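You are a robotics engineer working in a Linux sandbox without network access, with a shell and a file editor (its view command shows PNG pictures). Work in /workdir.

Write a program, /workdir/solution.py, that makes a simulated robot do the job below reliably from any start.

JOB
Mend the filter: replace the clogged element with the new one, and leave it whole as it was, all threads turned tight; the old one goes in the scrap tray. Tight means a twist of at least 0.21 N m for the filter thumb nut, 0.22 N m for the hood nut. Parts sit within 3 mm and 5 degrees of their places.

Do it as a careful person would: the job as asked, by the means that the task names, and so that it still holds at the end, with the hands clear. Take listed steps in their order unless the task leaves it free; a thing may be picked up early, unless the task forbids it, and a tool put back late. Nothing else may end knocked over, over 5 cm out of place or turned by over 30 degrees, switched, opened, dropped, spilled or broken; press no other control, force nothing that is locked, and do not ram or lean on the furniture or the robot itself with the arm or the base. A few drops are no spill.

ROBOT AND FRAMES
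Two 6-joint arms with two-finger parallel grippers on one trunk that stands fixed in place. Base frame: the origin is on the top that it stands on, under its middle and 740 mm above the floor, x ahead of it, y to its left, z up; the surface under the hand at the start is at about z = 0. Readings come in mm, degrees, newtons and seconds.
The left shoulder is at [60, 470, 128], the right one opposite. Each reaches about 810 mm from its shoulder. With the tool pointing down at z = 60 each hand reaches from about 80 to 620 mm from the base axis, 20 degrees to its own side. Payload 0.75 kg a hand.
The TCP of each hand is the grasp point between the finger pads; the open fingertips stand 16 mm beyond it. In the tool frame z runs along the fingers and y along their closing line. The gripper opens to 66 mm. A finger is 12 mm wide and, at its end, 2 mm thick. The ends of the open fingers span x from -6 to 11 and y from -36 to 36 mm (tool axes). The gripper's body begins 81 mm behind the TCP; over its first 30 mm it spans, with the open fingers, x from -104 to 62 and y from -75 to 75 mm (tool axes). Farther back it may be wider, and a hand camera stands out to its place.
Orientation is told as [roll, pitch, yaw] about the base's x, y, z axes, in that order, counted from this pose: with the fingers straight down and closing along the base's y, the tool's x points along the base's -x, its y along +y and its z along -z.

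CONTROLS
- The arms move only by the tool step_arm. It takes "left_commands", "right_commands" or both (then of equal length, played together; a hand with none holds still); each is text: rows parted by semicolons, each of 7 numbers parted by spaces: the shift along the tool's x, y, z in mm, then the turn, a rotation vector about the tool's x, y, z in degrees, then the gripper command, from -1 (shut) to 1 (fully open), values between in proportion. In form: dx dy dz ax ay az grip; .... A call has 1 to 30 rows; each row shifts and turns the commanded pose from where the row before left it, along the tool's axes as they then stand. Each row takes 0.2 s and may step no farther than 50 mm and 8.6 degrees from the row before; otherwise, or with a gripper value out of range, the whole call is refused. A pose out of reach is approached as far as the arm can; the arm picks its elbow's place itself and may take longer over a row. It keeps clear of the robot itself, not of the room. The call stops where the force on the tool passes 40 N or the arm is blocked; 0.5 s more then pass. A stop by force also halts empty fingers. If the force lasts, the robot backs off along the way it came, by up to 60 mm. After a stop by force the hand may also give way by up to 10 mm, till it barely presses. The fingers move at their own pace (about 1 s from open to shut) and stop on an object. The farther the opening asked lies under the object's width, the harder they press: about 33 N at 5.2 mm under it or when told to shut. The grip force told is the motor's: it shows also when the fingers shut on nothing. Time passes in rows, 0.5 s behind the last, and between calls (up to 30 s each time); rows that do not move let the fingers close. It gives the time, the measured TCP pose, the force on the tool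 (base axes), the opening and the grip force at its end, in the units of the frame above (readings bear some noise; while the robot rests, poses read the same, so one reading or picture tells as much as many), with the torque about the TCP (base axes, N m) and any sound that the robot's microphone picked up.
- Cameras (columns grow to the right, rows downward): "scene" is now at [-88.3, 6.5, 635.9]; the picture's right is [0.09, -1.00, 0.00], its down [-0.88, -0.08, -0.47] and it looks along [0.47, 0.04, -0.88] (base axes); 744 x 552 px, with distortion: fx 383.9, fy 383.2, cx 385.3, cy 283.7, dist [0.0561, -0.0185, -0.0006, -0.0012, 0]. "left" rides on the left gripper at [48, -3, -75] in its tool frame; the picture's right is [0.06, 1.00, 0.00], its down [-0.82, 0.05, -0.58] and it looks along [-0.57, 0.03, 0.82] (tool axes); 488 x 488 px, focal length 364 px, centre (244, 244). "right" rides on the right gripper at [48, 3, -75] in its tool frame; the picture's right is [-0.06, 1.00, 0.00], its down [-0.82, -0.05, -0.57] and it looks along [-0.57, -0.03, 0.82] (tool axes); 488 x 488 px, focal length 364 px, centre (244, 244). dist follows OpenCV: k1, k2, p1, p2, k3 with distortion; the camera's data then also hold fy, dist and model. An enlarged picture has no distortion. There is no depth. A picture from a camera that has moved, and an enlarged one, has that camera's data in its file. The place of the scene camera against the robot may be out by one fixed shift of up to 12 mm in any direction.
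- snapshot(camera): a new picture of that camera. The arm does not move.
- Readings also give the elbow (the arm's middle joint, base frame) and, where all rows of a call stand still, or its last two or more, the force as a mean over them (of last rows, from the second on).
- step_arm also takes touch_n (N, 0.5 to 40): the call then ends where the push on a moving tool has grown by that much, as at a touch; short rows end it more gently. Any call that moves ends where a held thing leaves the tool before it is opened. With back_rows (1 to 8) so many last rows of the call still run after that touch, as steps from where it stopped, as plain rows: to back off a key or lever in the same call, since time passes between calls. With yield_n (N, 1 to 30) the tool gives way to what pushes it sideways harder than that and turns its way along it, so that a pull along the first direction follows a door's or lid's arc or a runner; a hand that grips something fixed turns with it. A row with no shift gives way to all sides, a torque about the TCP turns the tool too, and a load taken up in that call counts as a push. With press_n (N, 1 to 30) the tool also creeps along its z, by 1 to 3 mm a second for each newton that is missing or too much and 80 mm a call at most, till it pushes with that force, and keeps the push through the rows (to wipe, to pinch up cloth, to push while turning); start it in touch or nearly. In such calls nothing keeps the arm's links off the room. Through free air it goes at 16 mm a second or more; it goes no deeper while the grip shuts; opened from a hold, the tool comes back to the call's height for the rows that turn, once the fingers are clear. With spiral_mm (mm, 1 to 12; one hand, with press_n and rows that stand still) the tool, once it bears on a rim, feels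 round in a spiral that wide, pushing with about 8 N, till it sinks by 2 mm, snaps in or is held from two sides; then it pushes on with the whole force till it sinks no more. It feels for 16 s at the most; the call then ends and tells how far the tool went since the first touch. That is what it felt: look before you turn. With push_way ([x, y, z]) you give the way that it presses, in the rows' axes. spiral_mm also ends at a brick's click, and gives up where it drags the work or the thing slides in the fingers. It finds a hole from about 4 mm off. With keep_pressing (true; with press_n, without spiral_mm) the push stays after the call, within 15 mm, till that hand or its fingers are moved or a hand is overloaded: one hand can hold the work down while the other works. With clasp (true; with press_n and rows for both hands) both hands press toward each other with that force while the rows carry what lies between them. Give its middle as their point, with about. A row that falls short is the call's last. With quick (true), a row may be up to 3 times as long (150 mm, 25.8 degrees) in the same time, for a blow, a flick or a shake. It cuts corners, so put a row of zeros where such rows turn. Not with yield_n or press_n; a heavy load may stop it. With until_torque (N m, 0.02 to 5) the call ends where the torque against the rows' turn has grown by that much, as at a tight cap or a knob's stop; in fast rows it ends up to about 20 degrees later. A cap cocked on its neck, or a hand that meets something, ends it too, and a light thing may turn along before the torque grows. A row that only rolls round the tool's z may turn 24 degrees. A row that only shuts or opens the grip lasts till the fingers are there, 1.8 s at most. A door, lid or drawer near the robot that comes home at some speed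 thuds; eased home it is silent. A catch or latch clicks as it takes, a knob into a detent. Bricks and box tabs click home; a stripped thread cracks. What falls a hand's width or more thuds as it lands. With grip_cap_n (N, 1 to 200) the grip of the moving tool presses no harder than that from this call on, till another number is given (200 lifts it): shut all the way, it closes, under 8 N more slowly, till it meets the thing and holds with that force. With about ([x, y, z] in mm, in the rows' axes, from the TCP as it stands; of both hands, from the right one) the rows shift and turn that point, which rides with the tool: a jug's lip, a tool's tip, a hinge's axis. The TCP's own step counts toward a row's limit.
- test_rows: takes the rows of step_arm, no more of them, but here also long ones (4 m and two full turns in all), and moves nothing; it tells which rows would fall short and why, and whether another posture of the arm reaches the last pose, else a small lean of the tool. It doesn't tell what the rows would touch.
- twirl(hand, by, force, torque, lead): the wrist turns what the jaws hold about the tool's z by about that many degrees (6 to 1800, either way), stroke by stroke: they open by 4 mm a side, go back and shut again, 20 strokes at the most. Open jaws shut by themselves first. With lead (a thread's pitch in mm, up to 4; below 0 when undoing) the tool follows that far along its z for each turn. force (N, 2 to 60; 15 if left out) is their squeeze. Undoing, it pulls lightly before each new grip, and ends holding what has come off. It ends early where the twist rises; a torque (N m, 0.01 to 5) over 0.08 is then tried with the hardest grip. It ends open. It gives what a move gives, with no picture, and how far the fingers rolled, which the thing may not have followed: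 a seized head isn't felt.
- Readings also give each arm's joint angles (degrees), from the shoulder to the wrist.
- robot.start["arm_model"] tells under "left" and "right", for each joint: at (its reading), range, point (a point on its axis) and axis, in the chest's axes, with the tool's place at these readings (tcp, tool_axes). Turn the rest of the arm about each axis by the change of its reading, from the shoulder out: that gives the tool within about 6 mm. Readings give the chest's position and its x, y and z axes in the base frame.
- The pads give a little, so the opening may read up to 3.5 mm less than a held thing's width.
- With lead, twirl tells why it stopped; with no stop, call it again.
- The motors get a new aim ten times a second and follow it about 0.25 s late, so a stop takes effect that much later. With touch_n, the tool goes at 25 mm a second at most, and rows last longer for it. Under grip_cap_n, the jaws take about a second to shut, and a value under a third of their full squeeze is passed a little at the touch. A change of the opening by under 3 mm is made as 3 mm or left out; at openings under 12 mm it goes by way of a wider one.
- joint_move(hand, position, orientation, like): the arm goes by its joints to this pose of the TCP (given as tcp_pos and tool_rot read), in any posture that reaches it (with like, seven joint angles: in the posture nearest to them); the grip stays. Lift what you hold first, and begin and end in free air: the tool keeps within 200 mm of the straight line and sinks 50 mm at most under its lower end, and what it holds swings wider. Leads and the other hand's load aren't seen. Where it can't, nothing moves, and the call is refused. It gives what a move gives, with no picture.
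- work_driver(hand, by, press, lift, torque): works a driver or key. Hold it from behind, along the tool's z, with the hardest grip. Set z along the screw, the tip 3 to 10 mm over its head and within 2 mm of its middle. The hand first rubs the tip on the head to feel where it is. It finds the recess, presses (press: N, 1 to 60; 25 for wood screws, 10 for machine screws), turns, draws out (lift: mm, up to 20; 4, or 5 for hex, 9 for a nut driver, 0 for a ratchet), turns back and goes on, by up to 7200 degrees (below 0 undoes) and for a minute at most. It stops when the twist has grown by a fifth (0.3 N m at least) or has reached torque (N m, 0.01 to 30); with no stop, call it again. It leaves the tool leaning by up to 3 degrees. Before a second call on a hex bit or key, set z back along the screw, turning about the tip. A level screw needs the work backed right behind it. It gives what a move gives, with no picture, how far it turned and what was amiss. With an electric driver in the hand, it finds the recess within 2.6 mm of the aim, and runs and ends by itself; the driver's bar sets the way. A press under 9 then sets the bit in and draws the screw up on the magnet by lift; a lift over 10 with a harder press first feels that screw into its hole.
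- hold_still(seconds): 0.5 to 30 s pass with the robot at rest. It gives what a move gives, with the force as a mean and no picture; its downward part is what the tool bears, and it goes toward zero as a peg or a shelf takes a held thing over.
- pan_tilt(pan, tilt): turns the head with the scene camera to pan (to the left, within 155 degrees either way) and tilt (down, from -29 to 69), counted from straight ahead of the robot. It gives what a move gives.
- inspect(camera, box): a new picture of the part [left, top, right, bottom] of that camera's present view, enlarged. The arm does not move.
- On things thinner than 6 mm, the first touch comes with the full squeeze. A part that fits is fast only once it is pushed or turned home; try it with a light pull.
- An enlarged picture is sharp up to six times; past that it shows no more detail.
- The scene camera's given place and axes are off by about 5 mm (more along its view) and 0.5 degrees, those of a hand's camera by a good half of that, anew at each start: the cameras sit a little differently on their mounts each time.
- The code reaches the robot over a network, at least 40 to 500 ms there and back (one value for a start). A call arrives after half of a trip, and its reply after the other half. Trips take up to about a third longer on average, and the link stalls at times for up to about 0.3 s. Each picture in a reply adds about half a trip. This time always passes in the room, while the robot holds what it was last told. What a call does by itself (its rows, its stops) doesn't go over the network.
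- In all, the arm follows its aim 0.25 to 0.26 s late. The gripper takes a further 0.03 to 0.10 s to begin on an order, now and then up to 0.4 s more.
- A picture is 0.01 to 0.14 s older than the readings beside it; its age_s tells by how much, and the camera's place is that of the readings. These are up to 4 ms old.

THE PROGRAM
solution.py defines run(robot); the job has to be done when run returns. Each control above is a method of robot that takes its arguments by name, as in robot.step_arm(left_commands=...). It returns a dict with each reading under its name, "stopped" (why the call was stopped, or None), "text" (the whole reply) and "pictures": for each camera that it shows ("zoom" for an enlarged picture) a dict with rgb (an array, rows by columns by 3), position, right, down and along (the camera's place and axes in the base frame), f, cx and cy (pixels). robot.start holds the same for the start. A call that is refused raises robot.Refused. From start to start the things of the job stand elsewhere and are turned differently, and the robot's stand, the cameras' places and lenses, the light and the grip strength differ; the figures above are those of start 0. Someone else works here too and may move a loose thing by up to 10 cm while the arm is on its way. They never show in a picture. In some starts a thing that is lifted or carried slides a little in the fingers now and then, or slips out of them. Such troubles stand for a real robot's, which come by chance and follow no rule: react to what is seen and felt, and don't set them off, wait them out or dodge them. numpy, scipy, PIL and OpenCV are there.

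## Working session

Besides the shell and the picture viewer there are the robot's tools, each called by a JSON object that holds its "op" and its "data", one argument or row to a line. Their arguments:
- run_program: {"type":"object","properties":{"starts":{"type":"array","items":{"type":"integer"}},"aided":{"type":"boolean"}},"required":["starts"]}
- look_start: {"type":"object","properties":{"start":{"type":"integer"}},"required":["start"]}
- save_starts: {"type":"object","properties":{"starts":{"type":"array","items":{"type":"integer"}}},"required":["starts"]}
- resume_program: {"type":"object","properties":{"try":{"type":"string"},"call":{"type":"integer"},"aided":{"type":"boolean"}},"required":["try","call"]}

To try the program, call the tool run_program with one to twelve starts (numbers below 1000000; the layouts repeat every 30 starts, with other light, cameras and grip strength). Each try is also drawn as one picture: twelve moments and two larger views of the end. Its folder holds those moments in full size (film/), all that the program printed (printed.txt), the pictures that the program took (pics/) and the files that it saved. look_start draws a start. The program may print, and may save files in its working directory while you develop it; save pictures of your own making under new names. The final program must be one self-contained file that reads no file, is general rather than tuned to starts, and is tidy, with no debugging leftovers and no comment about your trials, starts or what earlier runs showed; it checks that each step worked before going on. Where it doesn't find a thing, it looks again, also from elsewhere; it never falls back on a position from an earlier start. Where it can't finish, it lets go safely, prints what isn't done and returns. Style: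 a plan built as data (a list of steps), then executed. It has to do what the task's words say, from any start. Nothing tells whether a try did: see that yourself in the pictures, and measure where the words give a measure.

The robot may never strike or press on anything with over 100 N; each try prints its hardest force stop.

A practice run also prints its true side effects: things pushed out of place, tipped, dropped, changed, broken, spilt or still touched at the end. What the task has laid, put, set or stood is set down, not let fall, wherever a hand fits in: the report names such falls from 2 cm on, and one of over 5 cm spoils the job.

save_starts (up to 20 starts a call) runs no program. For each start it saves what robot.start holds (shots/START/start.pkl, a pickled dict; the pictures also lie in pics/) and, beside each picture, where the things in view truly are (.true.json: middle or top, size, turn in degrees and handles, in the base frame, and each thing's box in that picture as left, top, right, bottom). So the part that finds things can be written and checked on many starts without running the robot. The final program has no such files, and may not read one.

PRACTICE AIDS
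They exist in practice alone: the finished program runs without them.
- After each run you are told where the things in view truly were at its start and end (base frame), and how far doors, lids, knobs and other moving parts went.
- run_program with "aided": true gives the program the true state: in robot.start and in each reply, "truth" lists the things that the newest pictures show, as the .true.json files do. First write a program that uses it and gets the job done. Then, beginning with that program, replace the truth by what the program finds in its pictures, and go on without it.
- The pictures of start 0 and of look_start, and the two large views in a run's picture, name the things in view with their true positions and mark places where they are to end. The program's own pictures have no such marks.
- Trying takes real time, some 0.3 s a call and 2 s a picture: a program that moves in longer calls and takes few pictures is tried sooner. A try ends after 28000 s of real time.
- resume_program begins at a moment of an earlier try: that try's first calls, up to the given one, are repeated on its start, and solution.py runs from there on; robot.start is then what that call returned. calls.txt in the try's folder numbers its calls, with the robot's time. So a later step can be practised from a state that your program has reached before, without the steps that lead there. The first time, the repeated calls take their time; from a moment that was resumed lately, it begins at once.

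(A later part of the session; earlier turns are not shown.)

```bash
sed -n 850,1290p /workdir/solution.py
```

```text
    return np.cumsum(steps) / steps.sum()


# ---------------------------------------------------------------- the bench

TABLE_MIDDLE, TABLE_REACH = np.array([290.0, 0, 0]), (360, 720)
ROOM = 25.0                     # that a travelling hand keeps from things
SPARE = 12.0                    # of an arm's reach that a plan leaves unused
HOVER = 55.0                    # from so high above a grip the hand looks at a part
PATCH = np.array([point for point in lattice((1, 1, 0), 0.25) if norm(point) <= 1])


class Overview:
    """A view's pixels sorted by colour into bare table, the red of the tray, and the rest."""

    def __init__(self, view):
        self.view = view
        red, green, blue = np.moveaxis(np.log(cv2.GaussianBlur(view.rgb, (0, 0), 1.3) + 10), 2, 0)
        tone = np.stack([blue - red, green - (red + blue) / 2, green], -1)
        self.tone = tone - self.table_tone(tone)
        self.pale, self.bare = self.tone[..., 0], self.alike(self.tone)
        self.red = (self.pale < -0.4) & (self.tone[..., 1] < -0.2)

    @staticmethod
    def alike(difference):
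        """Where a difference of tones is no more than a shadow makes."""
        return (np.abs(difference[..., :2]) < [0.06, 0.04]).all(-1) & (difference[..., 2] > -0.55)

    def table_tone(self, tone):
        """The table's colour, which changes slowly over the picture."""
        down, right = np.indices(tone.shape[:2]) / 250 - 1
        terms = np.stack([right ** 0, right, down, right * down, right ** 2, down ** 2], -1)
        pixels = self.view.project(TABLE_MIDDLE + lattice((280, 480, 0), 8))
        cells = self.view.cells(pixels[self.view.shows(pixels)])
        tone, near = tone[cells], terms[cells]
        factors = np.outer(np.eye(6)[0], np.median(tone, 0))
        for _ in range(4):
            misses = tone - near @ factors
            weights = np.exp(-np.square(misses / [0.04, 0.03, 0.3]).sum(1))
            factors += np.linalg.solve(near.T * weights @ near + 5 * np.eye(6), near.T * weights @ misses)
        return terms @ factors

    def at(self, image, points):
        return image[self.view.cells(self.view.project(points))]

    def best_frame(self, score, points, places, headings):
        """The standing frame whose points, given in its own axes, score best, and that score."""
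        scores = np.array([score(points @ spin(2, heading).T + places[:, None, None]) for heading in headings])
        weights = np.exp((scores - scores.max()) / 0.01)
        best = weights.sum(1).argmax()
        return standing(np.average(places, 0, weights[best]), headings[best]), scores.max()

    def filter(self):
        """Where the filter's plate and column show with bare table round them."""
        rim = np.array([point for point in lattice((40, 56, 0), 8) if point[0] == -40 or abs(point[1]) == 56])
        column = np.linspace(20 * UP, 150 * UP, len(rim))

        def score(points):
            bare = self.at(self.bare, points).mean(2)
            return (1 - bare[:, 0]) * (1 - bare[:, 1]) * bare[:, 2] * (1 - self.at(self.red, points).mean((1, 2))) ** 4

        return self.best_frame(score, np.array([rim + 6 * UP, column, rim * 1.45]), TABLE_MIDDLE + lattice((250, 400, 0), 6), [0])

    def leaflet(self):
        """Where the sheet's foot and sides show paler than the table beside them."""
        def rim(inset):
            slant = np.array([0.5, 0, 0.866])
            foot = [inset * slant + [0, y, 0] for y in range(-200, 201, 20)]
            return foot + [up * slant + [0, side * (210 - inset), 0] for up in range(20, 160, 20) for side in (-1, 1)]

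        def score(points):
            pale = self.at(self.pale, points)
            return (np.clip((pale[:, 0] - pale[:, 1]) / 0.08, 0, 1) * (np.abs(pale[:, 1]) < 0.08)).mean(1)

        rough, _ = self.best_frame(score, np.array([rim(16), rim(-16)]), [500, 0, 0] + lattice((250, 450, 0), 14), range(-44, 45, 4))
        return self.best_frame(score, np.array([rim(5), rim(-5)]), rough[:3, 3] + lattice((24, 24, 0), 3), bearing(rough[:, 0]) + np.arange(-5, 6))

    def tray(self):
        """Where the tray's rim shows red with no red beside it."""
        rim = np.array([point for point in lattice((60, 45, 0), 15) if abs(point[0]) == 60 or abs(point[1]) == 45])
        pixels = np.argwhere(self.red & (self.view.mask > 0))[:, ::-1]
        if len(pixels) < 50:
            return pose(), 0.0

        def score(points):
            red, shown = self.at(self.red, points), self.at(self.view.mask, points) > 0
            share = (red * shown).sum(2) / np.maximum(shown.sum(2), 0.5 * len(rim))
            return share[:, 0] - share[:, 1]

        middle = np.median(self.view.ground(pixels, 20), 0) * [1, 1, 0]
        rims = np.array([rim * [1.05, 1.07, 0], rim * [1.35, 1.47, 0]]) + 28 * UP
        return self.best_frame(score, rims, middle + lattice((64, 64, 0), 4), range(0, 180, 5))

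    def shows_tray(self, frame):
        """Whether red shows where the tray is thought to be, and hardly any beside it."""
        inside = self.covered([(TRAY, frame)])
        beside = self.covered([(TRAY, frame)], 121) & ~inside
        return self.red[inside].mean() > 0.1 and self.red[beside].sum() < 0.1 * self.red[inside].sum()

    def covered(self, things, margin=5):
        """The pixels in which these things, each a (shape, frame), may show."""
        image = np.zeros_like(self.view.mask)
        for shape, frame in things:
            corners = cv2.convexHull(np.rint(self.view.project(carried(frame, shape.hull))).astype(np.int32))
            cv2.fillConvexPoly(image, corners, 1)
        return cv2.dilate(image, np.ones((margin, margin))) > 0

    def shows_warm(self, shape, frame):
        """Whether a thing resting there has a yellow or brown side."""
        radius, foot, top = max(shape.tiers, key=lambda tier: tier[2] - tier[1])
        patch = 0.9 * radius * PATCH + ((foot + top) / 2 if lies(frame) else foot) * UP
        return np.mean(self.at(self.pale, carried(frame, patch)) < -0.3) > 0.15

    def shows_wall(self, shape, frame):
        """Whether the table has a green tint under the clear wall of a thing, if it has one. That tells its ends apart."""
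        return all(self.at(self.tone[..., 1], carried(frame, radius / 2 * PATCH + (foot + top) / 2 * UP)).mean() > 0.012
                   for radius, foot, top in shape.clear)

    def strays(self, known):
        """Pixels of small things on the table that stand out from what is round them, other than the known ones."""
        view = self.view
        around = cv2.medianBlur(np.uint8(np.clip(128.5 + 80 * self.tone, 0, 255)), 2 * int(60 * view.focal[0] / view.frame[2, 3]) + 1)
        difference, found = self.tone - (around - 128.0) / 80, []
        for odd in (~self.alike(difference), difference[..., 2] < -0.6):
            solid = cv2.morphologyEx(np.uint8(odd & ~self.red & ~self.covered(known)) & view.mask, cv2.MORPH_OPEN, np.ones((5, 5)))
            _, _, sizes, pixels = cv2.connectedComponentsWithStats(solid)
            for pixel, place, (_, _, *box, area) in zip(pixels, view.ground(pixels, 110), sizes):
                scale, on_table = view.scale_at(place), np.all(np.abs(place - TABLE_MIDDLE)[:2] < TABLE_REACH)
                if on_table and max(12 * scale, 0.58 * max(box)) < np.sqrt(area) < 120 * scale:
                    if all(norm(pixel - other) > 12 * scale for other in found):
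                        found.append(pixel)
        return sorted(found, key=lambda pixel: norm(view.ground(pixel)[0] - TABLE_MIDDLE))


def hand_balls(opening):
    """Balls (x, y, z, radius) in the tool frame that cover the hand; the first four are the fingers' ends."""
    fingers = [(x, side * (opening / 2 + y), z, radius)
               for x, y, z, radius in ((2, 2, 12, 5), (0, 8, -10, 11), (-3, 14, -42, 20)) for side in (1, -1)]
    rail = [(0, y, -95, 28) for y in (-55, -20, 20, 55)]
    return np.array(fingers + rail + [(-45, 0, -100, 34), (-78, 0, -100, 34), (42, 0, -90, 30), (0, 0, -140, 45), (0, 0, -200, 45)], float)


class Bench:
    """What stands where, as far as it has been seen or done."""

    def __init__(self):
        self.overview = self.filter = self.tray = self.leaflet = None
        self.stack = {part: part.seat for part in AS_FOUND}         # the parts on the rod, and their heights
        self.loose = {}                                             # the parts off it, and their frames
        self.dropped = set()                                        # the parts that slipped and were not set down since
        self.barred = []                                            # poses beyond which an arm would not go

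    def on_rod(self, height, heading=0.0):
        return standing(self.filter[:3, 3] + height * UP, heading)

    def filter_parts(self):
        """The things that make up the filter: those that show, and those under the hood."""
        things = [(BASE, self.filter)] + [(part, self.on_rod(height)) for part, height in self.stack.items()]
        under = [thing for thing in things[1:] if HOOD in self.stack and thing[0] not in (HOOD, HOOD_NUT)]
        return [thing for thing in things if all(thing is not other for other in under)], under

    def comes_next(self, part):
        """Whether the part's seat is the lowest free one."""
        return [other.seat for other in AS_FOUND].index(part.seat) == len(self.stack)

    @property
    def top(self):
        return max([ROD_TOP] + [height + part.height for part, height in self.stack.items()])

    def ground_under(self, place):
        """The point of the table or of the tray's floor under a place."""
        in_tray = self.tray is not None and TRAY.gaps(carried(inv(self.tray), [(*place[:2], 15)]))[0] < 0
        return np.r_[place[:2], TRAY_FLOOR * in_tray]

    def sort_out(self, sightings):
        """The known loose parts, and of the sightings (share, part, frame) the best of each part and each place."""
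        kept = [(1.0, part, frame) for part, frame in self.loose.items()]
        for share, part, frame in sorted(sightings, key=lambda sighting: -sighting[0]):
            if all(other is not part and norm((frame - at)[:3, 3]) > part.radius + other.radius - 8 for _, other, at in kept):
                kept.append((share, part, frame))
        return kept

    def fixtures(self):
        """All but the loose parts, each a (shape, frame)."""
        robot = [(POLE, pose()), (PLINTH, pose((60, 470, 0))), (PLINTH, pose((60, -470, 0)))]
        if self.filter is None:
            return robot
        column = Shape("filter", ((40, 0, self.top),), BASE.block)
        return robot + [thing for thing in ((column, self.filter), (TRAY, self.tray), (LEAFLET, self.leaflet)) if thing[1] is not None]

    def things(self, but=()):
        return [thing for thing in self.fixtures() + list(self.loose.items()) if thing[0] not in but]

    def clearances(self, tools, opening, load=(), but=()):
        """How near the hand and the points of its load come to anything at each of these poses."""
        balls = np.vstack([hand_balls(opening)] + [np.r_[point, 0] for point in load])
        centres, radii = np.array([carried(tool, balls[:, :3]) for tool in tools]), balls[:, 3]
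        gaps = [shape.gaps(carried(inv(frame), centres.reshape(-1, 3))).reshape(len(tools), -1) for shape, frame in self.things(but)]
        return np.c_[np.min(gaps, 0) - radii, centres[:, 6:, 2] - radii[6:]].min(1)

    def route(self, arm, goal):
        """Poses that lead the arm clear of everything to the goal: low if it can, else higher and drawn in."""
        arm.check_reach(goal)
        load = carried(inv(arm.grip), arm.held.hull) if arm.held else ()
        ends, routes = (arm.tool, goal), []
        least = self.clearances(ends, arm.width, load) - 3
        for inward, rise in product((0, 50, 120), range(0, 300, 25)):
            height = min(end[2, 3] for end in ends) + rise
            corners = [shifted(end, max(height - end[2, 3], 0) * UP - inward * spin(2, arm.heading_to(end[:3, 3]))[:, 0]) for end in ends]
            if all(map(arm.reaches, corners[int(rise + inward == 0):])):
                tools = np.array([arm.tool_at(joints) for joints in arm.sweep(corners + [goal], 12)])
                gaps = self.clearances(tools, arm.width, load)
                away = norm(tools[:, None, :2, 3] - [end[:2, 3] for end in ends], axis=2)
                lack = np.max(np.minimum((least + 0.2 * away).min(1), ROOM) - gaps)
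                if lack <= 0:
                    return corners + [goal]
                if gaps.min() >= min(*least, 3):
                    routes.append((round(lack), corners + [goal]))
        if not routes:
            raise Trouble(f"the {arm.side} arm has no free way")
        return min(routes, key=lambda route: route[0])[1]

    def ease(self, arm, part, frame, grip):
        """How well the arm gets at a part that rests so; under 0 it is tight."""
        tools = [drawn_off(frame, by) @ grip for by in (0, 25, HOVER)]
        spare = min(map(arm.spare, tools))
        if any(norm((tools[1] - tool)[:3, 3]) < 60 and norm((tools[1] - tool)[:3, 1]) < 0.35 for tool in self.barred):
            return -np.inf
        but = (part, TRAY) if self.ground_under(frame[:3, 3])[2] else (part,)
        gap = self.clearances(tools, opening_for(part), but=but).min() if spare > 0 else 0
        return min(gap - 2, spare - SPARE, 25) if gap > 0 else -np.inf

    def stances(self, arm, part, place, grip):
        """Headings with which the arm can take or leave a part that stands at this place, and their merits."""
        ahead = arm.heading_to(place)
        merits = {ahead + aside: self.ease(arm, part, standing(place, ahead + aside), grip) - abs(aside) / 50
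                  for aside in (0, 25, -25, 50, -50, 75, -75, 100, -100)}
        return {heading: merit for heading, merit in merits.items() if merit > -np.inf}

    def stance(self, arm, part, place, grip):
        merits = self.stances(arm, part, place, grip)
        if not merits:
            raise Trouble(f"the {arm.side} hand has no room for the {part.name}")
        return max(merits, key=merits.get)

    def free_places(self, arm, part):
        """Places for a part on bare table, in plain view and well apart from other things, the handiest first."""
        places = TABLE_MIDDLE + lattice((220, 600, 0), 15)
        patch = np.vstack([part.hull, PATCH * (part.radius + 18)])
        free = self.overview.bare & ~self.overview.covered(self.things([part]))
        crowding = 2000 * (1 - self.overview.at(free, places[:, None] + patch).mean(1))
        for shape, frame in self.things([part]):
            apart = 110 if HOOD in (part, shape) else 75 if shape.height > 100 else 45
            crowding += 20 * np.maximum(apart + part.radius - shape.gaps(carried(inv(frame), places + 5 * UP)), 0)
        stretch = np.maximum(np.abs(norm(places[:, :2] - arm.shoulder[:2], axis=1) - 340) - 90, 0)
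        order = np.argsort(crowding + 5 * stretch + norm(places - self.filter[:3, 3], axis=1) * (-0.3 if part is HOOD else 1))
        return places[order[crowding[order] < crowding.min() + 600]]


def opening_for(part):
    return min(part.width + 22, FULL_OPENING)


# ---------------------------------------------------------------- the job

ROUGHLY = (2.5, 2.5)
STROKE = 305.0                  # of the wrist, turning a nut
SEARCH = [STILL, STILL] + [size * spin(2, angle)[:, 0] for size in (1.6, 3.0) for angle in (0, 180, 90, 270, 45, 225, 135, 315)]
ON_ITS_SIDE = [spin(2, heading) @ spin(1, 90) for heading in range(0, 360, 30)]
MEETING = (330, 0, 310)         # where one hand passes a part to the other


class Job:
    """The steps of the plan, and what they are made of."""

    def __init__(self, robot):
        self.robot, self.bench = robot, Bench()
        self.arms = Arm(robot, "right"), Arm(robot, "left")
        self.camera_error = STILL

    # getting about

    def move(self, arm, goal):
        """Go round all things to the goal. One arm works at a time, so the other goes to rest first."""
        for other in self.arms:
            if other is not arm:
                self.rest(other)
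        arm.travel(arm.sweep(self.bench.route(arm, goal), 24 if arm.held else 34))

    def has_room(self, arm, goal):
        return arm.reaches(goal) and self.bench.clearances([goal], arm.width)[0] > ROOM

    def rest(self, arm):
        goal = pose((250, -520 * arm.mirror, 300), tool_axes(-15 * arm.mirror))
        if norm(arm.miss(goal)[:3]) > 50:
            arm.travel(arm.sweep(self.bench.route(arm, goal), 34))
            arm.relax()

    def rise(self, arm, by):
        """Go up as far as the arm reaches, and away from the camera pole if that is near."""
        out = arm.tool[:3, 3] * [1, 1, 0]
        way = UP + out / 200 * (norm(out) < 110)
        goals = [shifted(arm.tool, height * way) for height in np.arange(by, 0, -4)]
        for goal in filter(arm.reaches, goals):
            return arm.go(goal, 10, ROUGHLY)

    # looking

    def overview(self, pan=0):
        self.robot.pan_tilt(pan=pan, tilt=62)
        view = View(self.robot.snapshot(camera="scene")["pictures"]["scene"])
        view.frame = shifted(view.frame, -self.camera_error)
        return Overview(view)

    def close_up(self, camera, view, pixel):
        """An enlarged picture of what the view shows round this pixel."""
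        rows, columns = view.mask.shape
        left, top = np.clip(np.rint(pixel) - (80, 60), 0, (columns - 160, rows - 120)).astype(int).tolist()
        picture = self.robot.inspect(camera=camera, box=[left, top, left + 160, top + 120])["pictures"]["zoom"]
        return View(picture, view.frame @ inv(camera_frame(view.picture)) @ camera_frame(picture))

    def find_filter(self):
        """Find the filter, whose known size also tells how high the head camera truly is."""
        for pan in (0, -20, 20):
            overview = self.overview(pan)
            self.bench.filter, _ = overview.filter()
            shown, under = self.bench.filter_parts()
            move, share = locate(overview.view, shown, (20, 20, 0), (8, 8, 10, 0.3, 0.3, 3), under, 2.0)
            if share > SURE:
                found = move @ self.bench.filter
                self.bench.filter = standing(found[:3, 3] * [1, 1, 0], bearing(found[:, 0]))
                self.camera_error = self.camera_error + found[2, 3] * UP
                return
        self.bench.filter = None
        raise Trouble("the filter is not to be seen")

    def missing(self):
        known = [*self.bench.stack, *self.bench.loose, *(arm.held for arm in self.arms)]
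        return [part for part in (*AS_FOUND, NEW_ELEMENT) if part not in known]

    def survey(self, pan=0):
        """Look for the tray, the leaflet and the parts that are not known to be on the rod."""
        bench = self.bench
        for arm in self.arms:
            self.rest(arm)
        bench.overview = overview = self.overview(pan)
        (tray, red), (leaflet, pale) = overview.tray(), overview.leaflet()
        bench.tray, bench.leaflet = tray if red > 0.6 else None, leaflet if pale > 0.4 else bench.leaflet
        for part in filter(bench.comes_next, self.missing()):
            self.seek_on_rod(overview, part)
        last_seen, bench.loose = bench.loose, {}
        self.seek_on_table("scene", overview)
        bench.loose = {**last_seen, **bench.loose}

    def seek_on_table(self, camera, overview):
        """Try the missing parts on each stray thing in the picture; a tall one that was dropped also on its side."""
        bench, sightings = self.bench, []
        for lying, pixel in product((False, True), overview.strays(bench.things([TRAY]))):
            plain = [part for share, part, _ in bench.sort_out(sightings) if share > PLAIN]
            wanted = [part for part in self.missing() if part not in plain and (not lying or part in bench.dropped and part.tall)]
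            if not wanted:
                break
            view = self.close_up(camera, overview.view, pixel)
            for part, axes in product(wanted, ON_ITS_SIDE if lying else [np.eye(3)]):
                height = part.radius if lying else part.middle
                middle = bench.ground_under(overview.view.ground(pixel, height)[0]) + height * UP
                frame, share = locate_loose(view, part, pose(middle - part.middle * axes[:, 2], axes), 15 + part.height / 3, 2.0)
                seen = share > SURE + 0.1 and overview.shows_wall(part, frame) if lying else share > SURE
                if seen and overview.shows_warm(part, frame) == part.warm:
                    sightings.append((share, part, frame))
        bench.loose = {part: frame for _, part, frame in bench.sort_out(sightings)}

    def seek_on_rod(self, overview, part):
        """See whether a part has slipped down the rod."""
        bench = self.bench
        start = bench.on_rod(part.seat + 4)
        view = self.close_up("scene", overview.view, overview.view.project(carried(start, UP * part.middle)))
        move, share = locate(view, [(part, start)], (0, 0, 8), (1, 1, 3, 0.5, 0.5, 0.01), bench.filter_parts()[0], 1.0)
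        if share > SURE and (part.seat != NEW_ELEMENT.seat or overview.shows_warm(part, start) == part.warm):
            bench.stack[part] = np.clip((move @ start)[2, 3], part.seat, part.seat + 8)

    def search(self):
        """Look for missing parts to both sides, and with the hand cameras, which see behind things."""
        for pan in (-25, 25):
            if self.missing():
                self.seek_on_table("scene", self.overview(pan))
        for offset in sorted(lattice((130, 260, 0), 130), key=lambda offset: norm(offset - [130, 0, 0])):
            target = self.bench.filter[:3, 3] + offset
            for arm in self.arms:
                goal = arm.aimed_at(target, 400, arm.heading_to(target), -10)
                if self.missing() and not arm.held and self.has_room(arm, goal):
                    self.move(arm, goal)
                    arm.relax()
                    self.seek_on_table(arm.side, Overview(arm.look()))
                    break

    def sight_filter(self, arm, view, reach=4, least=SURE):
        """Set the arm right by a picture of the filter. Tells whether it shows the filter as it should be."""
        shown, under = self.bench.filter_parts()
        return arm.calibrate(view, shown, under + ([(arm.held, arm.load)] if arm.held else []), reach, least) >= least

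    def sight_part(self, arm, part, reach):
        """Find a loose part near where it is thought to be. A nut that was dropped may be upside down."""
        arm.relax()
        view, start = arm.look(), self.bench.loose.pop(part)
        fits = [locate_loose(view, part, start, reach)]
        if part.pitch and part in self.bench.dropped:
            fits.append(locate_loose(view, part, start @ part.reversal, reach))
        frame, share = max(fits, key=lambda fit: fit[1] - 0.05 * fit[0][2, 2])
        if share < SURE:
            raise Trouble(f"the {part.name} is not where it was")
        self.bench.loose[part] = frame

    def sight_load(self, arm):
        """See how the held part sits in the fingers. Gives the picture."""
        self.check_hold(arm)
        arm.relax()
        part, view = arm.held, arm.look()
        view.frame, frame = arm.mount, view.frame
        move, share = pose(), SURE
        for reach, turn in ((3, 3), (10, 12)):
            if share < PLAIN:
                fit = locate(view, [(part, inv(arm.grip))], (reach, 0, reach), (reach * 0.7, 0.4, reach * 0.7, 0.7, turn, 0.01), grid=1.0)
                move, share = fit if fit[1] > share else (move, share)
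        now, first = squared(move @ inv(arm.grip), [0, 1, 0]), inv(part.grip(arm.lean))
        turn, aside = tilt_of(inv(first) @ now), abs(now - first)[0, 3]
        arm.askew = share == SURE or (turn > 4 or aside > 3 if part.pitch else turn > 8)
        arm.grip, view.frame = inv(now), frame
        return view

    def check_hold(self, arm):
        if not arm.grips(arm.held):
            raise Trouble(f"the {arm.held.name} is not properly held")

    # taking

    def merit(self, arm, part, lean, place):
        """How well the arm can hold the part at a place, or on the rod if that is None; under 0 it can't."""
        bench = self.bench
        if place is not None:
            return max(bench.stances(arm, part, place, part.grip(lean)).values(), default=-1.0)
```

```bash
sed -n 1290,1720p /workdir/solution.py
```

```text
            return max(bench.stances(arm, part, place, part.grip(lean)).values(), default=-1.0)
        heading = arm.heading_to(bench.filter[:3, 3])
        spare = min(arm.spare(bench.on_rod(height, heading) @ part.grip(lean)) for height in (part.seat, ROD_TOP + 20))
        return min(spare - SPARE, 40 - norm((bench.filter[:3, 3] - arm.shoulder)[:2]) / 25) if lean in part.leans else -1.0

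    def handler(self, part, *places):
        """The arm and lean that serve best at all these places, or None."""
        options = [(min(self.merit(arm, part, lean, place) for place in places), arm, lean)
                   for arm in self.arms for lean in sorted({0, 20, 35, 45, *part.leans})]
        options = [(merit - lean / 5, arm, lean) for merit, arm, lean in options if merit > 0]
        return max(options, key=lambda option: option[0])[1:] if options else None

    def whereabouts(self, part):
        if part in self.bench.stack:
            return None
        if part not in self.bench.loose:
            raise Trouble(f"the {part.name} is not to be seen")
        return self.bench.ground_under(self.bench.loose[part][:3, 3])

    def grasp(self, arm, part, goal):
        arm.settle(goal, 6)
        arm.shut()
        if not arm.grips(part):
            raise Trouble(f"the fingers missed the {part.name}")

    def check_stack(self, arm):
        """Look that the top part sits as it should."""
        arm.relax()
        view, (*below, (part, frame)) = arm.look(), self.bench.filter_parts()[0]
        self.sight_filter(arm, view, 8)
        move, share = locate(view, [(part, frame)], STILL, (0.7, 0.7, 1.5, 1, 1, 0.01), below)
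        if share < SURE or abs(move @ frame - frame)[2, 3] > 4 or tilt_of(move) > 4:
            del self.bench.stack[part]
            raise Trouble(f"the {part.name} does not sit right")

    def over_stack(self, arm, part, heading, lean):
        """Bring the open hand over the top part of the filter, and look."""
        goal = self.bench.on_rod(self.bench.stack[part], heading) @ part.grip(lean)
        height = self.bench.top + 16 + TIP - goal[2, 3]
        self.move(arm, shifted(goal, height * UP))
        arm.play(arm.rows_to_grip(FULL_OPENING))
        arm.go(shifted(goal, min(height, 45) * UP), 10, ROUGHLY)
        self.check_stack(arm)

    def leave_stack(self, arm):
        """Let go of the top part, look that it sits right, and lift the hand clear."""
        self.let_go(arm)
        self.rise(arm, 35)
        self.check_stack(arm)
        self.rise(arm, self.bench.top + 16 + TIP - arm.tool[2, 3])

    def take_off(self, arm, part, lean):
        """Take the top part off the rod."""
        bench = self.bench
        heading = arm.heading_to(bench.filter[:3, 3])
        self.over_stack(arm, part, heading, lean)
        if part.pitch:
            self.unscrew(arm, part, heading)
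        else:
            self.grasp(arm, part, bench.on_rod(bench.stack[part], heading) @ part.grip(lean))
        del bench.stack[part]
        arm.held, arm.grip, arm.lean = part, part.grip(lean), lean
        arm.go(bench.on_rod(ROD_TOP + 14, bearing(arm.load[:, 0])) @ arm.grip, 6, ROUGHLY)
        self.sight_load(arm)

    def unscrew(self, arm, nut, heading):
        """Turn the nut stroke by stroke till a light pull lifts it."""
        bench = self.bench
        arm.play(arm.rows_to_roll(STROKE / 2))
        for _ in range(16):
            self.grasp(arm, nut, bench.on_rod(bench.stack[nut], heading - STROKE / 2) @ nut.grip(0))
            arm.play(arm.rows_to_relax() + arm.rows_to_roll(-STROKE, 16))
            bench.stack[nut] = min(bench.stack[nut] + nut.pitch * STROKE / 360, nut.seat + 6 * nut.pitch)
            if not arm.feel(shifted(arm.tool, 12 * UP), 4):
                return
            arm.release(opening_for(nut), STROKE)
        raise Trouble(f"the {nut.name} does not come loose")

    def pick_up(self, arm, part, lean):
        """Take a part from the table."""
        bench = self.bench
        if not lies(bench.loose[part]):
            place = self.whereabouts(part)
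            bench.loose[part] = standing(place, bench.stance(arm, part, place, part.grip(lean)))

        def grip():
            return part.reversal @ part.grip(lean) if tilt_of(bench.loose[part]) > 135 else part.grip(lean)

        def goal(distance):
            return drawn_off(bench.loose[part], distance) @ grip()

        self.move(arm, goal(HOVER))
        self.sight_part(arm, part, 18)
        arm.play(arm.rows_to_grip(opening_for(part)))
        arm.go(goal(18), 10, ROUGHLY)
        self.sight_part(arm, part, 4)
        self.grasp(arm, part, goal(0))
        arm.held, arm.grip, arm.lean = part, grip(), lean
        del bench.loose[part]
        self.rise(arm, 20)
        self.sight_load(arm)
        self.rise(arm, HOVER - 20)

    def pick_up_fallen(self, part):
        """Take a part that lies on its side, with a lean that lets the hand stand it up. Only the hood's ends differ."""
        bench = self.bench
        frames = [bench.loose[part]] + [bench.loose[part] @ part.reversal] * (part is not HOOD)
        options = [(bench.ease(arm, part, frame, part.grip(lean)), arm, frame, lean)
                   for arm, frame, lean in product(self.arms, frames, (46, 57, 68, 75))]
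        for merit, arm, frame, lean in sorted(options, key=lambda option: option[3] / 10 - option[0]):
            if merit > 0 and self.place_for(arm, part, part.grip(lean)) is not None:
                bench.loose[part] = frame
                return self.pick_up(arm, part, lean)
        raise Trouble(f"the {part.name} has fallen out of reach")

    def hand_over(self, giver):
        """Pass a nut that is held upside down to the other hand, which so gets it the right way up."""
        nut, (taker,) = giver.held, set(self.arms) - {giver}
        self.move(giver, squared(pose(MEETING, spin(0, -90 * giver.mirror)), giver.mirror * UP) @ giver.grip)
        self.sight_load(giver)
        frame = squared(giver.load, (taker.mirror, 0, 0))

        def goal(distance):
            return frame @ shifted(nut.grip(0), distance * UP)

        taker.release(opening_for(nut))
        taker.travel(taker.sweep(self.bench.route(taker, goal(HOVER)), 34))
        try:
            for distance, reach, grid in ((HOVER, 16, 2.0), (18, 4, 1.0)):
                taker.go(goal(distance), 10, ROUGHLY)
                taker.relax()
                move, share = locate(taker.look(), [(nut, frame)], (reach,) * 3, (3, 3, 3, 2, 0.01, 2), grid=grid)
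                if share < SURE:
                    raise Trouble(f"the {taker.side} hand can't make out the {nut.name}")
                frame = move @ frame
            self.grasp(taker, nut, goal(0))
            taker.held, taker.grip, taker.lean = nut, nut.grip(0), 0
            self.let_go(giver)
        finally:
            if not taker.held:
                taker.release()
            taker.go(goal(HOVER), 10, ROUGHLY)
        self.sight_load(taker)

    def take(self, part, *destinations):
        """Take the part from where it is with an arm that can bring it to the destination. Gives that arm."""
        if part in self.bench.loose and lies(self.bench.loose[part]):
            self.pick_up_fallen(part)
        for arm in self.arms:
            if arm.held is part and arm.upside_down:
                self.hand_over(arm)
        for arm in self.arms:
            if arm.held is part:
                if all(not arm.askew and self.merit(arm, part, arm.lean, place) > 0 for place in destinations):
                    return arm
                self.set_aside(part, *destinations)
        source = self.whereabouts(part)
        choice = self.handler(part, source, *destinations)
        if not choice and destinations:
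            self.set_aside(part, *destinations)
            source = self.whereabouts(part)
            choice = self.handler(part, source, *destinations)
        if not choice:
            raise Trouble(f"the {part.name} is out of reach")
        arm, lean = choice
        (self.take_off if source is None else self.pick_up)(arm, part, lean)
        return self.take(part, *destinations) if arm.upside_down else arm

    # putting

    def let_go(self, arm):
        arm.held = None
        arm.release(arm.width + 24)

    def place_for(self, arm, part, grip, *destinations):
        """A free place for the part, at best one from where an arm can take it on to the rod or to the given destination."""
        roomy = []
        for place in self.bench.free_places(arm, part):
            apart = all(norm(place - other) > 35 for other in roomy)
            if apart and any(merit > 15 for merit in self.bench.stances(arm, part, place, grip).values()):
                if self.handler(part, place, *(destinations or [None])):
                    return place
                roomy.append(place)
        return roomy[0] if roomy else None

    def bring_over(self, arm, place):
        """Carry the held part to above this place. Gives its heading there."""
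        heading = self.bench.stance(arm, arm.held, place, arm.grip)
        self.move(arm, standing(place + HOVER * UP, heading) @ arm.grip)
        self.sight_load(arm)
        return heading

    def set_down(self, arm, place, heading):
        """Stand the held part at the place under it."""
        part = arm.held
        arm.go(standing(place + 10 * UP, heading) @ arm.grip, 10, (1.5, 2))
        if not arm.feel(standing(place - 18 * UP, heading) @ arm.grip, 4):
            raise Trouble(f"the {part.name} finds nothing to stand on")
        self.check_hold(arm)
        if arm.load[2, 3] > place[2] + 9:
            raise Trouble(f"something is under the {part.name}")
        self.bench.loose[part] = pose(arm.load[:3, 3])
        self.bench.dropped.discard(part)
        self.let_go(arm)
        self.rise(arm, 30)
        self.sight_part(arm, part, 8)
        self.rise(arm, HOVER - 30)

    def lower_on_rod(self, arm, heading, rest):
        """Thread the held part on the rod and down to the height where it should come to rest."""
        bench, part, height = self.bench, arm.held, ROD_TOP
        self.move(arm, bench.on_rod(height + 16, heading) @ arm.grip)
        for aside in SEARCH:
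            room = 0.5 if ROD_SHOULDER - 4 < height < ROD_TOP - 3 else 1.0

            def goal(height):
                return shifted(bench.on_rod(height, heading), room * aside) @ arm.grip

            arm.go(goal(height + 12), 6, (1.5, 2))
            self.sight_filter(arm, self.sight_load(arm))
            if arm.askew:
                raise Trouble(f"the {part.name} sits askew in the fingers")
            arm.go(goal(height + 5.5), 4)
            arm.feel(goal(part.narrows if height > part.narrows + 30 else rest - 15), 6.5, goal(arm.load[2, 3]))
            if max(rest, ROD_SHOULDER) + 2.5 < arm.load[2, 3] < ROD_TOP - 3:        # nothing but rubbing holds it here
                arm.feel(goal(rest - 15), 6.5, goal(arm.load[2, 3]), push=6)
            self.check_hold(arm)
            height = min(arm.load[2, 3], ROD_TOP)
            if height < rest + 4 and (not part.pitch or self.start_thread(arm)):
                return
        raise Trouble(f"the {part.name} does not go on")

    def start_thread(self, arm):
        """Turn the nut that is pressed on its thread. Tells whether it has caught."""
        arm.play(arm.rows_to_roll(STROKE, 10), until_torque=0.15)
        if arm.feel(shifted(arm.tool, 12 * UP), 4):
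            return True
        arm.play(arm.rows_to_roll(-STROKE, 16))
        return False

    # the steps

    def prepare(self):
        """Find out where things stand, and how the arms and their cameras truly lie."""
        for arm in self.arms:
            arm.errors, arm.doubt = np.zeros(9), FIRST_DOUBT
            self.rest(arm)
            arm.mount = camera_on_tool(arm.look().picture, arm.given_mount, arm.width)
        self.find_filter()
        self.survey()
        middle = self.bench.on_rod(100)[:3, 3]
        for arm in sorted(self.arms, key=lambda arm: -norm(arm.shoulder - middle)):
            heading, good, least = arm.heading_to(middle), 0, PLAIN
            for aside, lean in ((0, 25), (0, 0), (45, 0), (-45, 0), (0, 42), (20, 30), (-20, 30), (20, 10), (-20, 10)):
                goal = arm.aimed_at(middle, 255, heading + aside, lean)
                if good < 4 and self.has_room(arm, goal):
                    self.move(arm, goal)
                    arm.relax()
                    least -= 0.025
                    good += self.sight_filter(arm, arm.look(), 10 if good else 45, least)
            if good < 2:
                raise Trouble(f"the {arm.side} hand can't make out the filter")

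    def set_aside(self, part, *destinations):
        """Stand the part on the table."""
        if part in self.bench.loose and not lies(self.bench.loose[part]) and not destinations:
            return
        arm = self.take(part)
        place = self.place_for(arm, part, arm.grip, *destinations)
        if place is None:
            raise Trouble(f"there is no room for the {part.name}")
        self.set_down(arm, place, self.bring_over(arm, place))

    def scrap(self, part):
        """Stand the part in the middle of the tray."""
        bench = self.bench
        if bench.tray is None:
            raise Trouble("the scrap tray is not to be seen")
        if part in bench.loose and self.whereabouts(part)[2] == TRAY_FLOOR:
            return
        place = bench.ground_under(bench.tray[:3, 3])
        arm = self.take(part, place)
        heading = self.bring_over(arm, place)
        if not self.overview().shows_tray(bench.tray):
            raise Trouble("the scrap tray is not where it was")
        self.set_down(arm, place, heading)

    def put_on(self, part):
        bench = self.bench
        arm = self.take(part, None)
        heading = arm.heading_to(bench.filter[:3, 3])
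        if part.pitch:
            self.lower_on_rod(arm, heading + STROKE / 2, part.seat + 6.3 * part.pitch)
        else:
            self.lower_on_rod(arm, heading, part.seat)
        bench.stack[part] = part.seat + 5.3 * part.pitch
        self.leave_stack(arm)

    def tighten(self, nut):
        bench, idle = self.bench, 0.05
        if nut not in bench.stack:
            self.put_on(nut)
        arm = max(self.arms, key=lambda arm: self.merit(arm, nut, 0, None))
        heading = arm.heading_to(bench.filter[:3, 3])
        self.over_stack(arm, nut, heading, 0)
        arm.play(arm.rows_to_roll(-STROKE / 2))
        for _ in range(14):
            self.grasp(arm, nut, bench.on_rod(bench.stack[nut], heading + STROKE / 2) @ nut.grip(0))
            arm.relax()
            start = arm.joints[5]
            if arm.play(arm.rows_to_roll(STROKE - 15, 5), until_torque=0.1) and arm.twist < idle + 0.08:
                idle = max(arm.twist, 0.02)
            elif self.draw_up(arm, idle + nut.tight + 0.1) > idle + nut.tight + 0.03:
                bench.stack[nut] = nut.seat
                return self.leave_stack(arm)
            turn = abs(arm.joints[5] - start)
            bench.stack[nut] = max(bench.stack[nut] - nut.pitch * turn / 360, nut.seat)
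            arm.release(opening_for(nut), -turn)
        raise Trouble(f"the {nut.name} does not get tight")

    def draw_up(self, arm, twist):
        """Turn on by small steps till the wrist feels this twist. Gives the most that it felt."""
        most = 0.0
        for _ in range(30):
            if most >= twist or abs(arm.joints[5]) > HIGHEST[5] - 3:
                break
            arm.play(arm.rows_to_roll(2.5))
            most = max(most, arm.twist)
        return most

    def withdraw(self):
        """Take the hands away and look that the clogged element is still in the tray."""
        self.bench.loose.clear()
        self.survey()
        self.scrap(OLD_ELEMENT)
        for arm in self.arms:
            self.rest(arm)

    # after a trouble

    def get_clear(self, arm):
        """Lift the hand out of its work, with the part if it still holds that."""
        bench = self.bench
        if arm.stopped == FELL_SHORT:
            bench.barred.append(arm.tool)
        arm.wait(2)
        if arm.held and not arm.grips(arm.held):
            bench.dropped.add(arm.held)
            arm.held = None
        if not arm.held:
            self.let_go(arm)
        lowest = min(arm.tool[2, 3] - TIP, arm.load[2, 3] if arm.held else np.inf)
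        at_rod = norm((arm.tool - bench.filter)[:2, 3]) < 40 if bench.filter is not None else False
        height = (bench.top + 16 if at_rod else HOVER) - lowest
        if at_rod and arm.held and height > 12 and arm.feel(shifted(arm.tool, 12 * UP), 4):
            bench.stack[arm.held] = arm.load[2, 3]
            self.let_go(arm)
        self.rise(arm, height)

    def recover(self, pan):
        """Get the hands clear and find out anew where things are."""
        for arm in self.arms:
            self.get_clear(arm)
        if self.bench.filter is not None:
            self.survey(pan)
            self.search()

    def carry_out(self, step, *arguments):
        """Do a step, and after a trouble try it again. Tells whether it has worked."""
        for attempt, pan in enumerate((0, 0, 0, -15, 15, 0)):
            try:
                if attempt:
                    self.recover(pan)
                step(self, *arguments)
                return True
            except (Trouble, self.robot.Refused) as trouble:
                print(f"Trouble: {trouble}.")
        return False

    def give_up(self):
        """Stand a held part on the table and take the hands away."""
        for arm in self.arms:
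            self.get_clear(arm)
            if arm.held:
                arm.grip = arm.held.reversal @ arm.grip if arm.upside_down else arm.grip
                self.set_aside(arm.held)
            self.rest(arm)


PLAN = [
    ("find the things", Job.prepare),
    ("take off the hood nut", Job.set_aside, HOOD_NUT),
    ("take off the hood", Job.set_aside, HOOD),
    ("take off the thumb nut", Job.set_aside, THUMB_NUT),
    ("take off the clamp disc", Job.set_aside, CLAMP),
    ("take off the charcoal cartridge", Job.set_aside, CHARCOAL),
    ("take off the baffle disc", Job.set_aside, BAFFLE),
    ("put the clogged element in the scrap tray", Job.scrap, OLD_ELEMENT),
    ("put on the new element", Job.put_on, NEW_ELEMENT),
    ("put on the baffle disc", Job.put_on, BAFFLE),
    ("put on the charcoal cartridge", Job.put_on, CHARCOAL),
    ("put on the clamp disc", Job.put_on, CLAMP),
    ("start the thumb nut", Job.put_on, THUMB_NUT),
    ("tighten the thumb nut", Job.tighten, THUMB_NUT),
    ("put on the hood", Job.put_on, HOOD),
    ("start the hood nut", Job.put_on, HOOD_NUT),
    ("tighten the hood nut", Job.tighten, HOOD_NUT),
    ("check the tray and take the hands away", Job.withdraw),
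]


def run(robot):
    job = Job(robot)
    for number, (_, step, *arguments) in enumerate(PLAN):
        if not job.carry_out(step, *arguments):
            job.carry_out(Job.give_up)
            print("Not done: " + "; ".join(words for words, *_ in PLAN[number:]) + ".")
            return
    print("The filter is mended.")
```

```bash
cd /workdir && md5sum solution.py && rm -rf dev/src_048 && cp -r dev/src dev/src_048
```

```text
074c08a9c8e10851b319832989fbd9e8  solution.py
```

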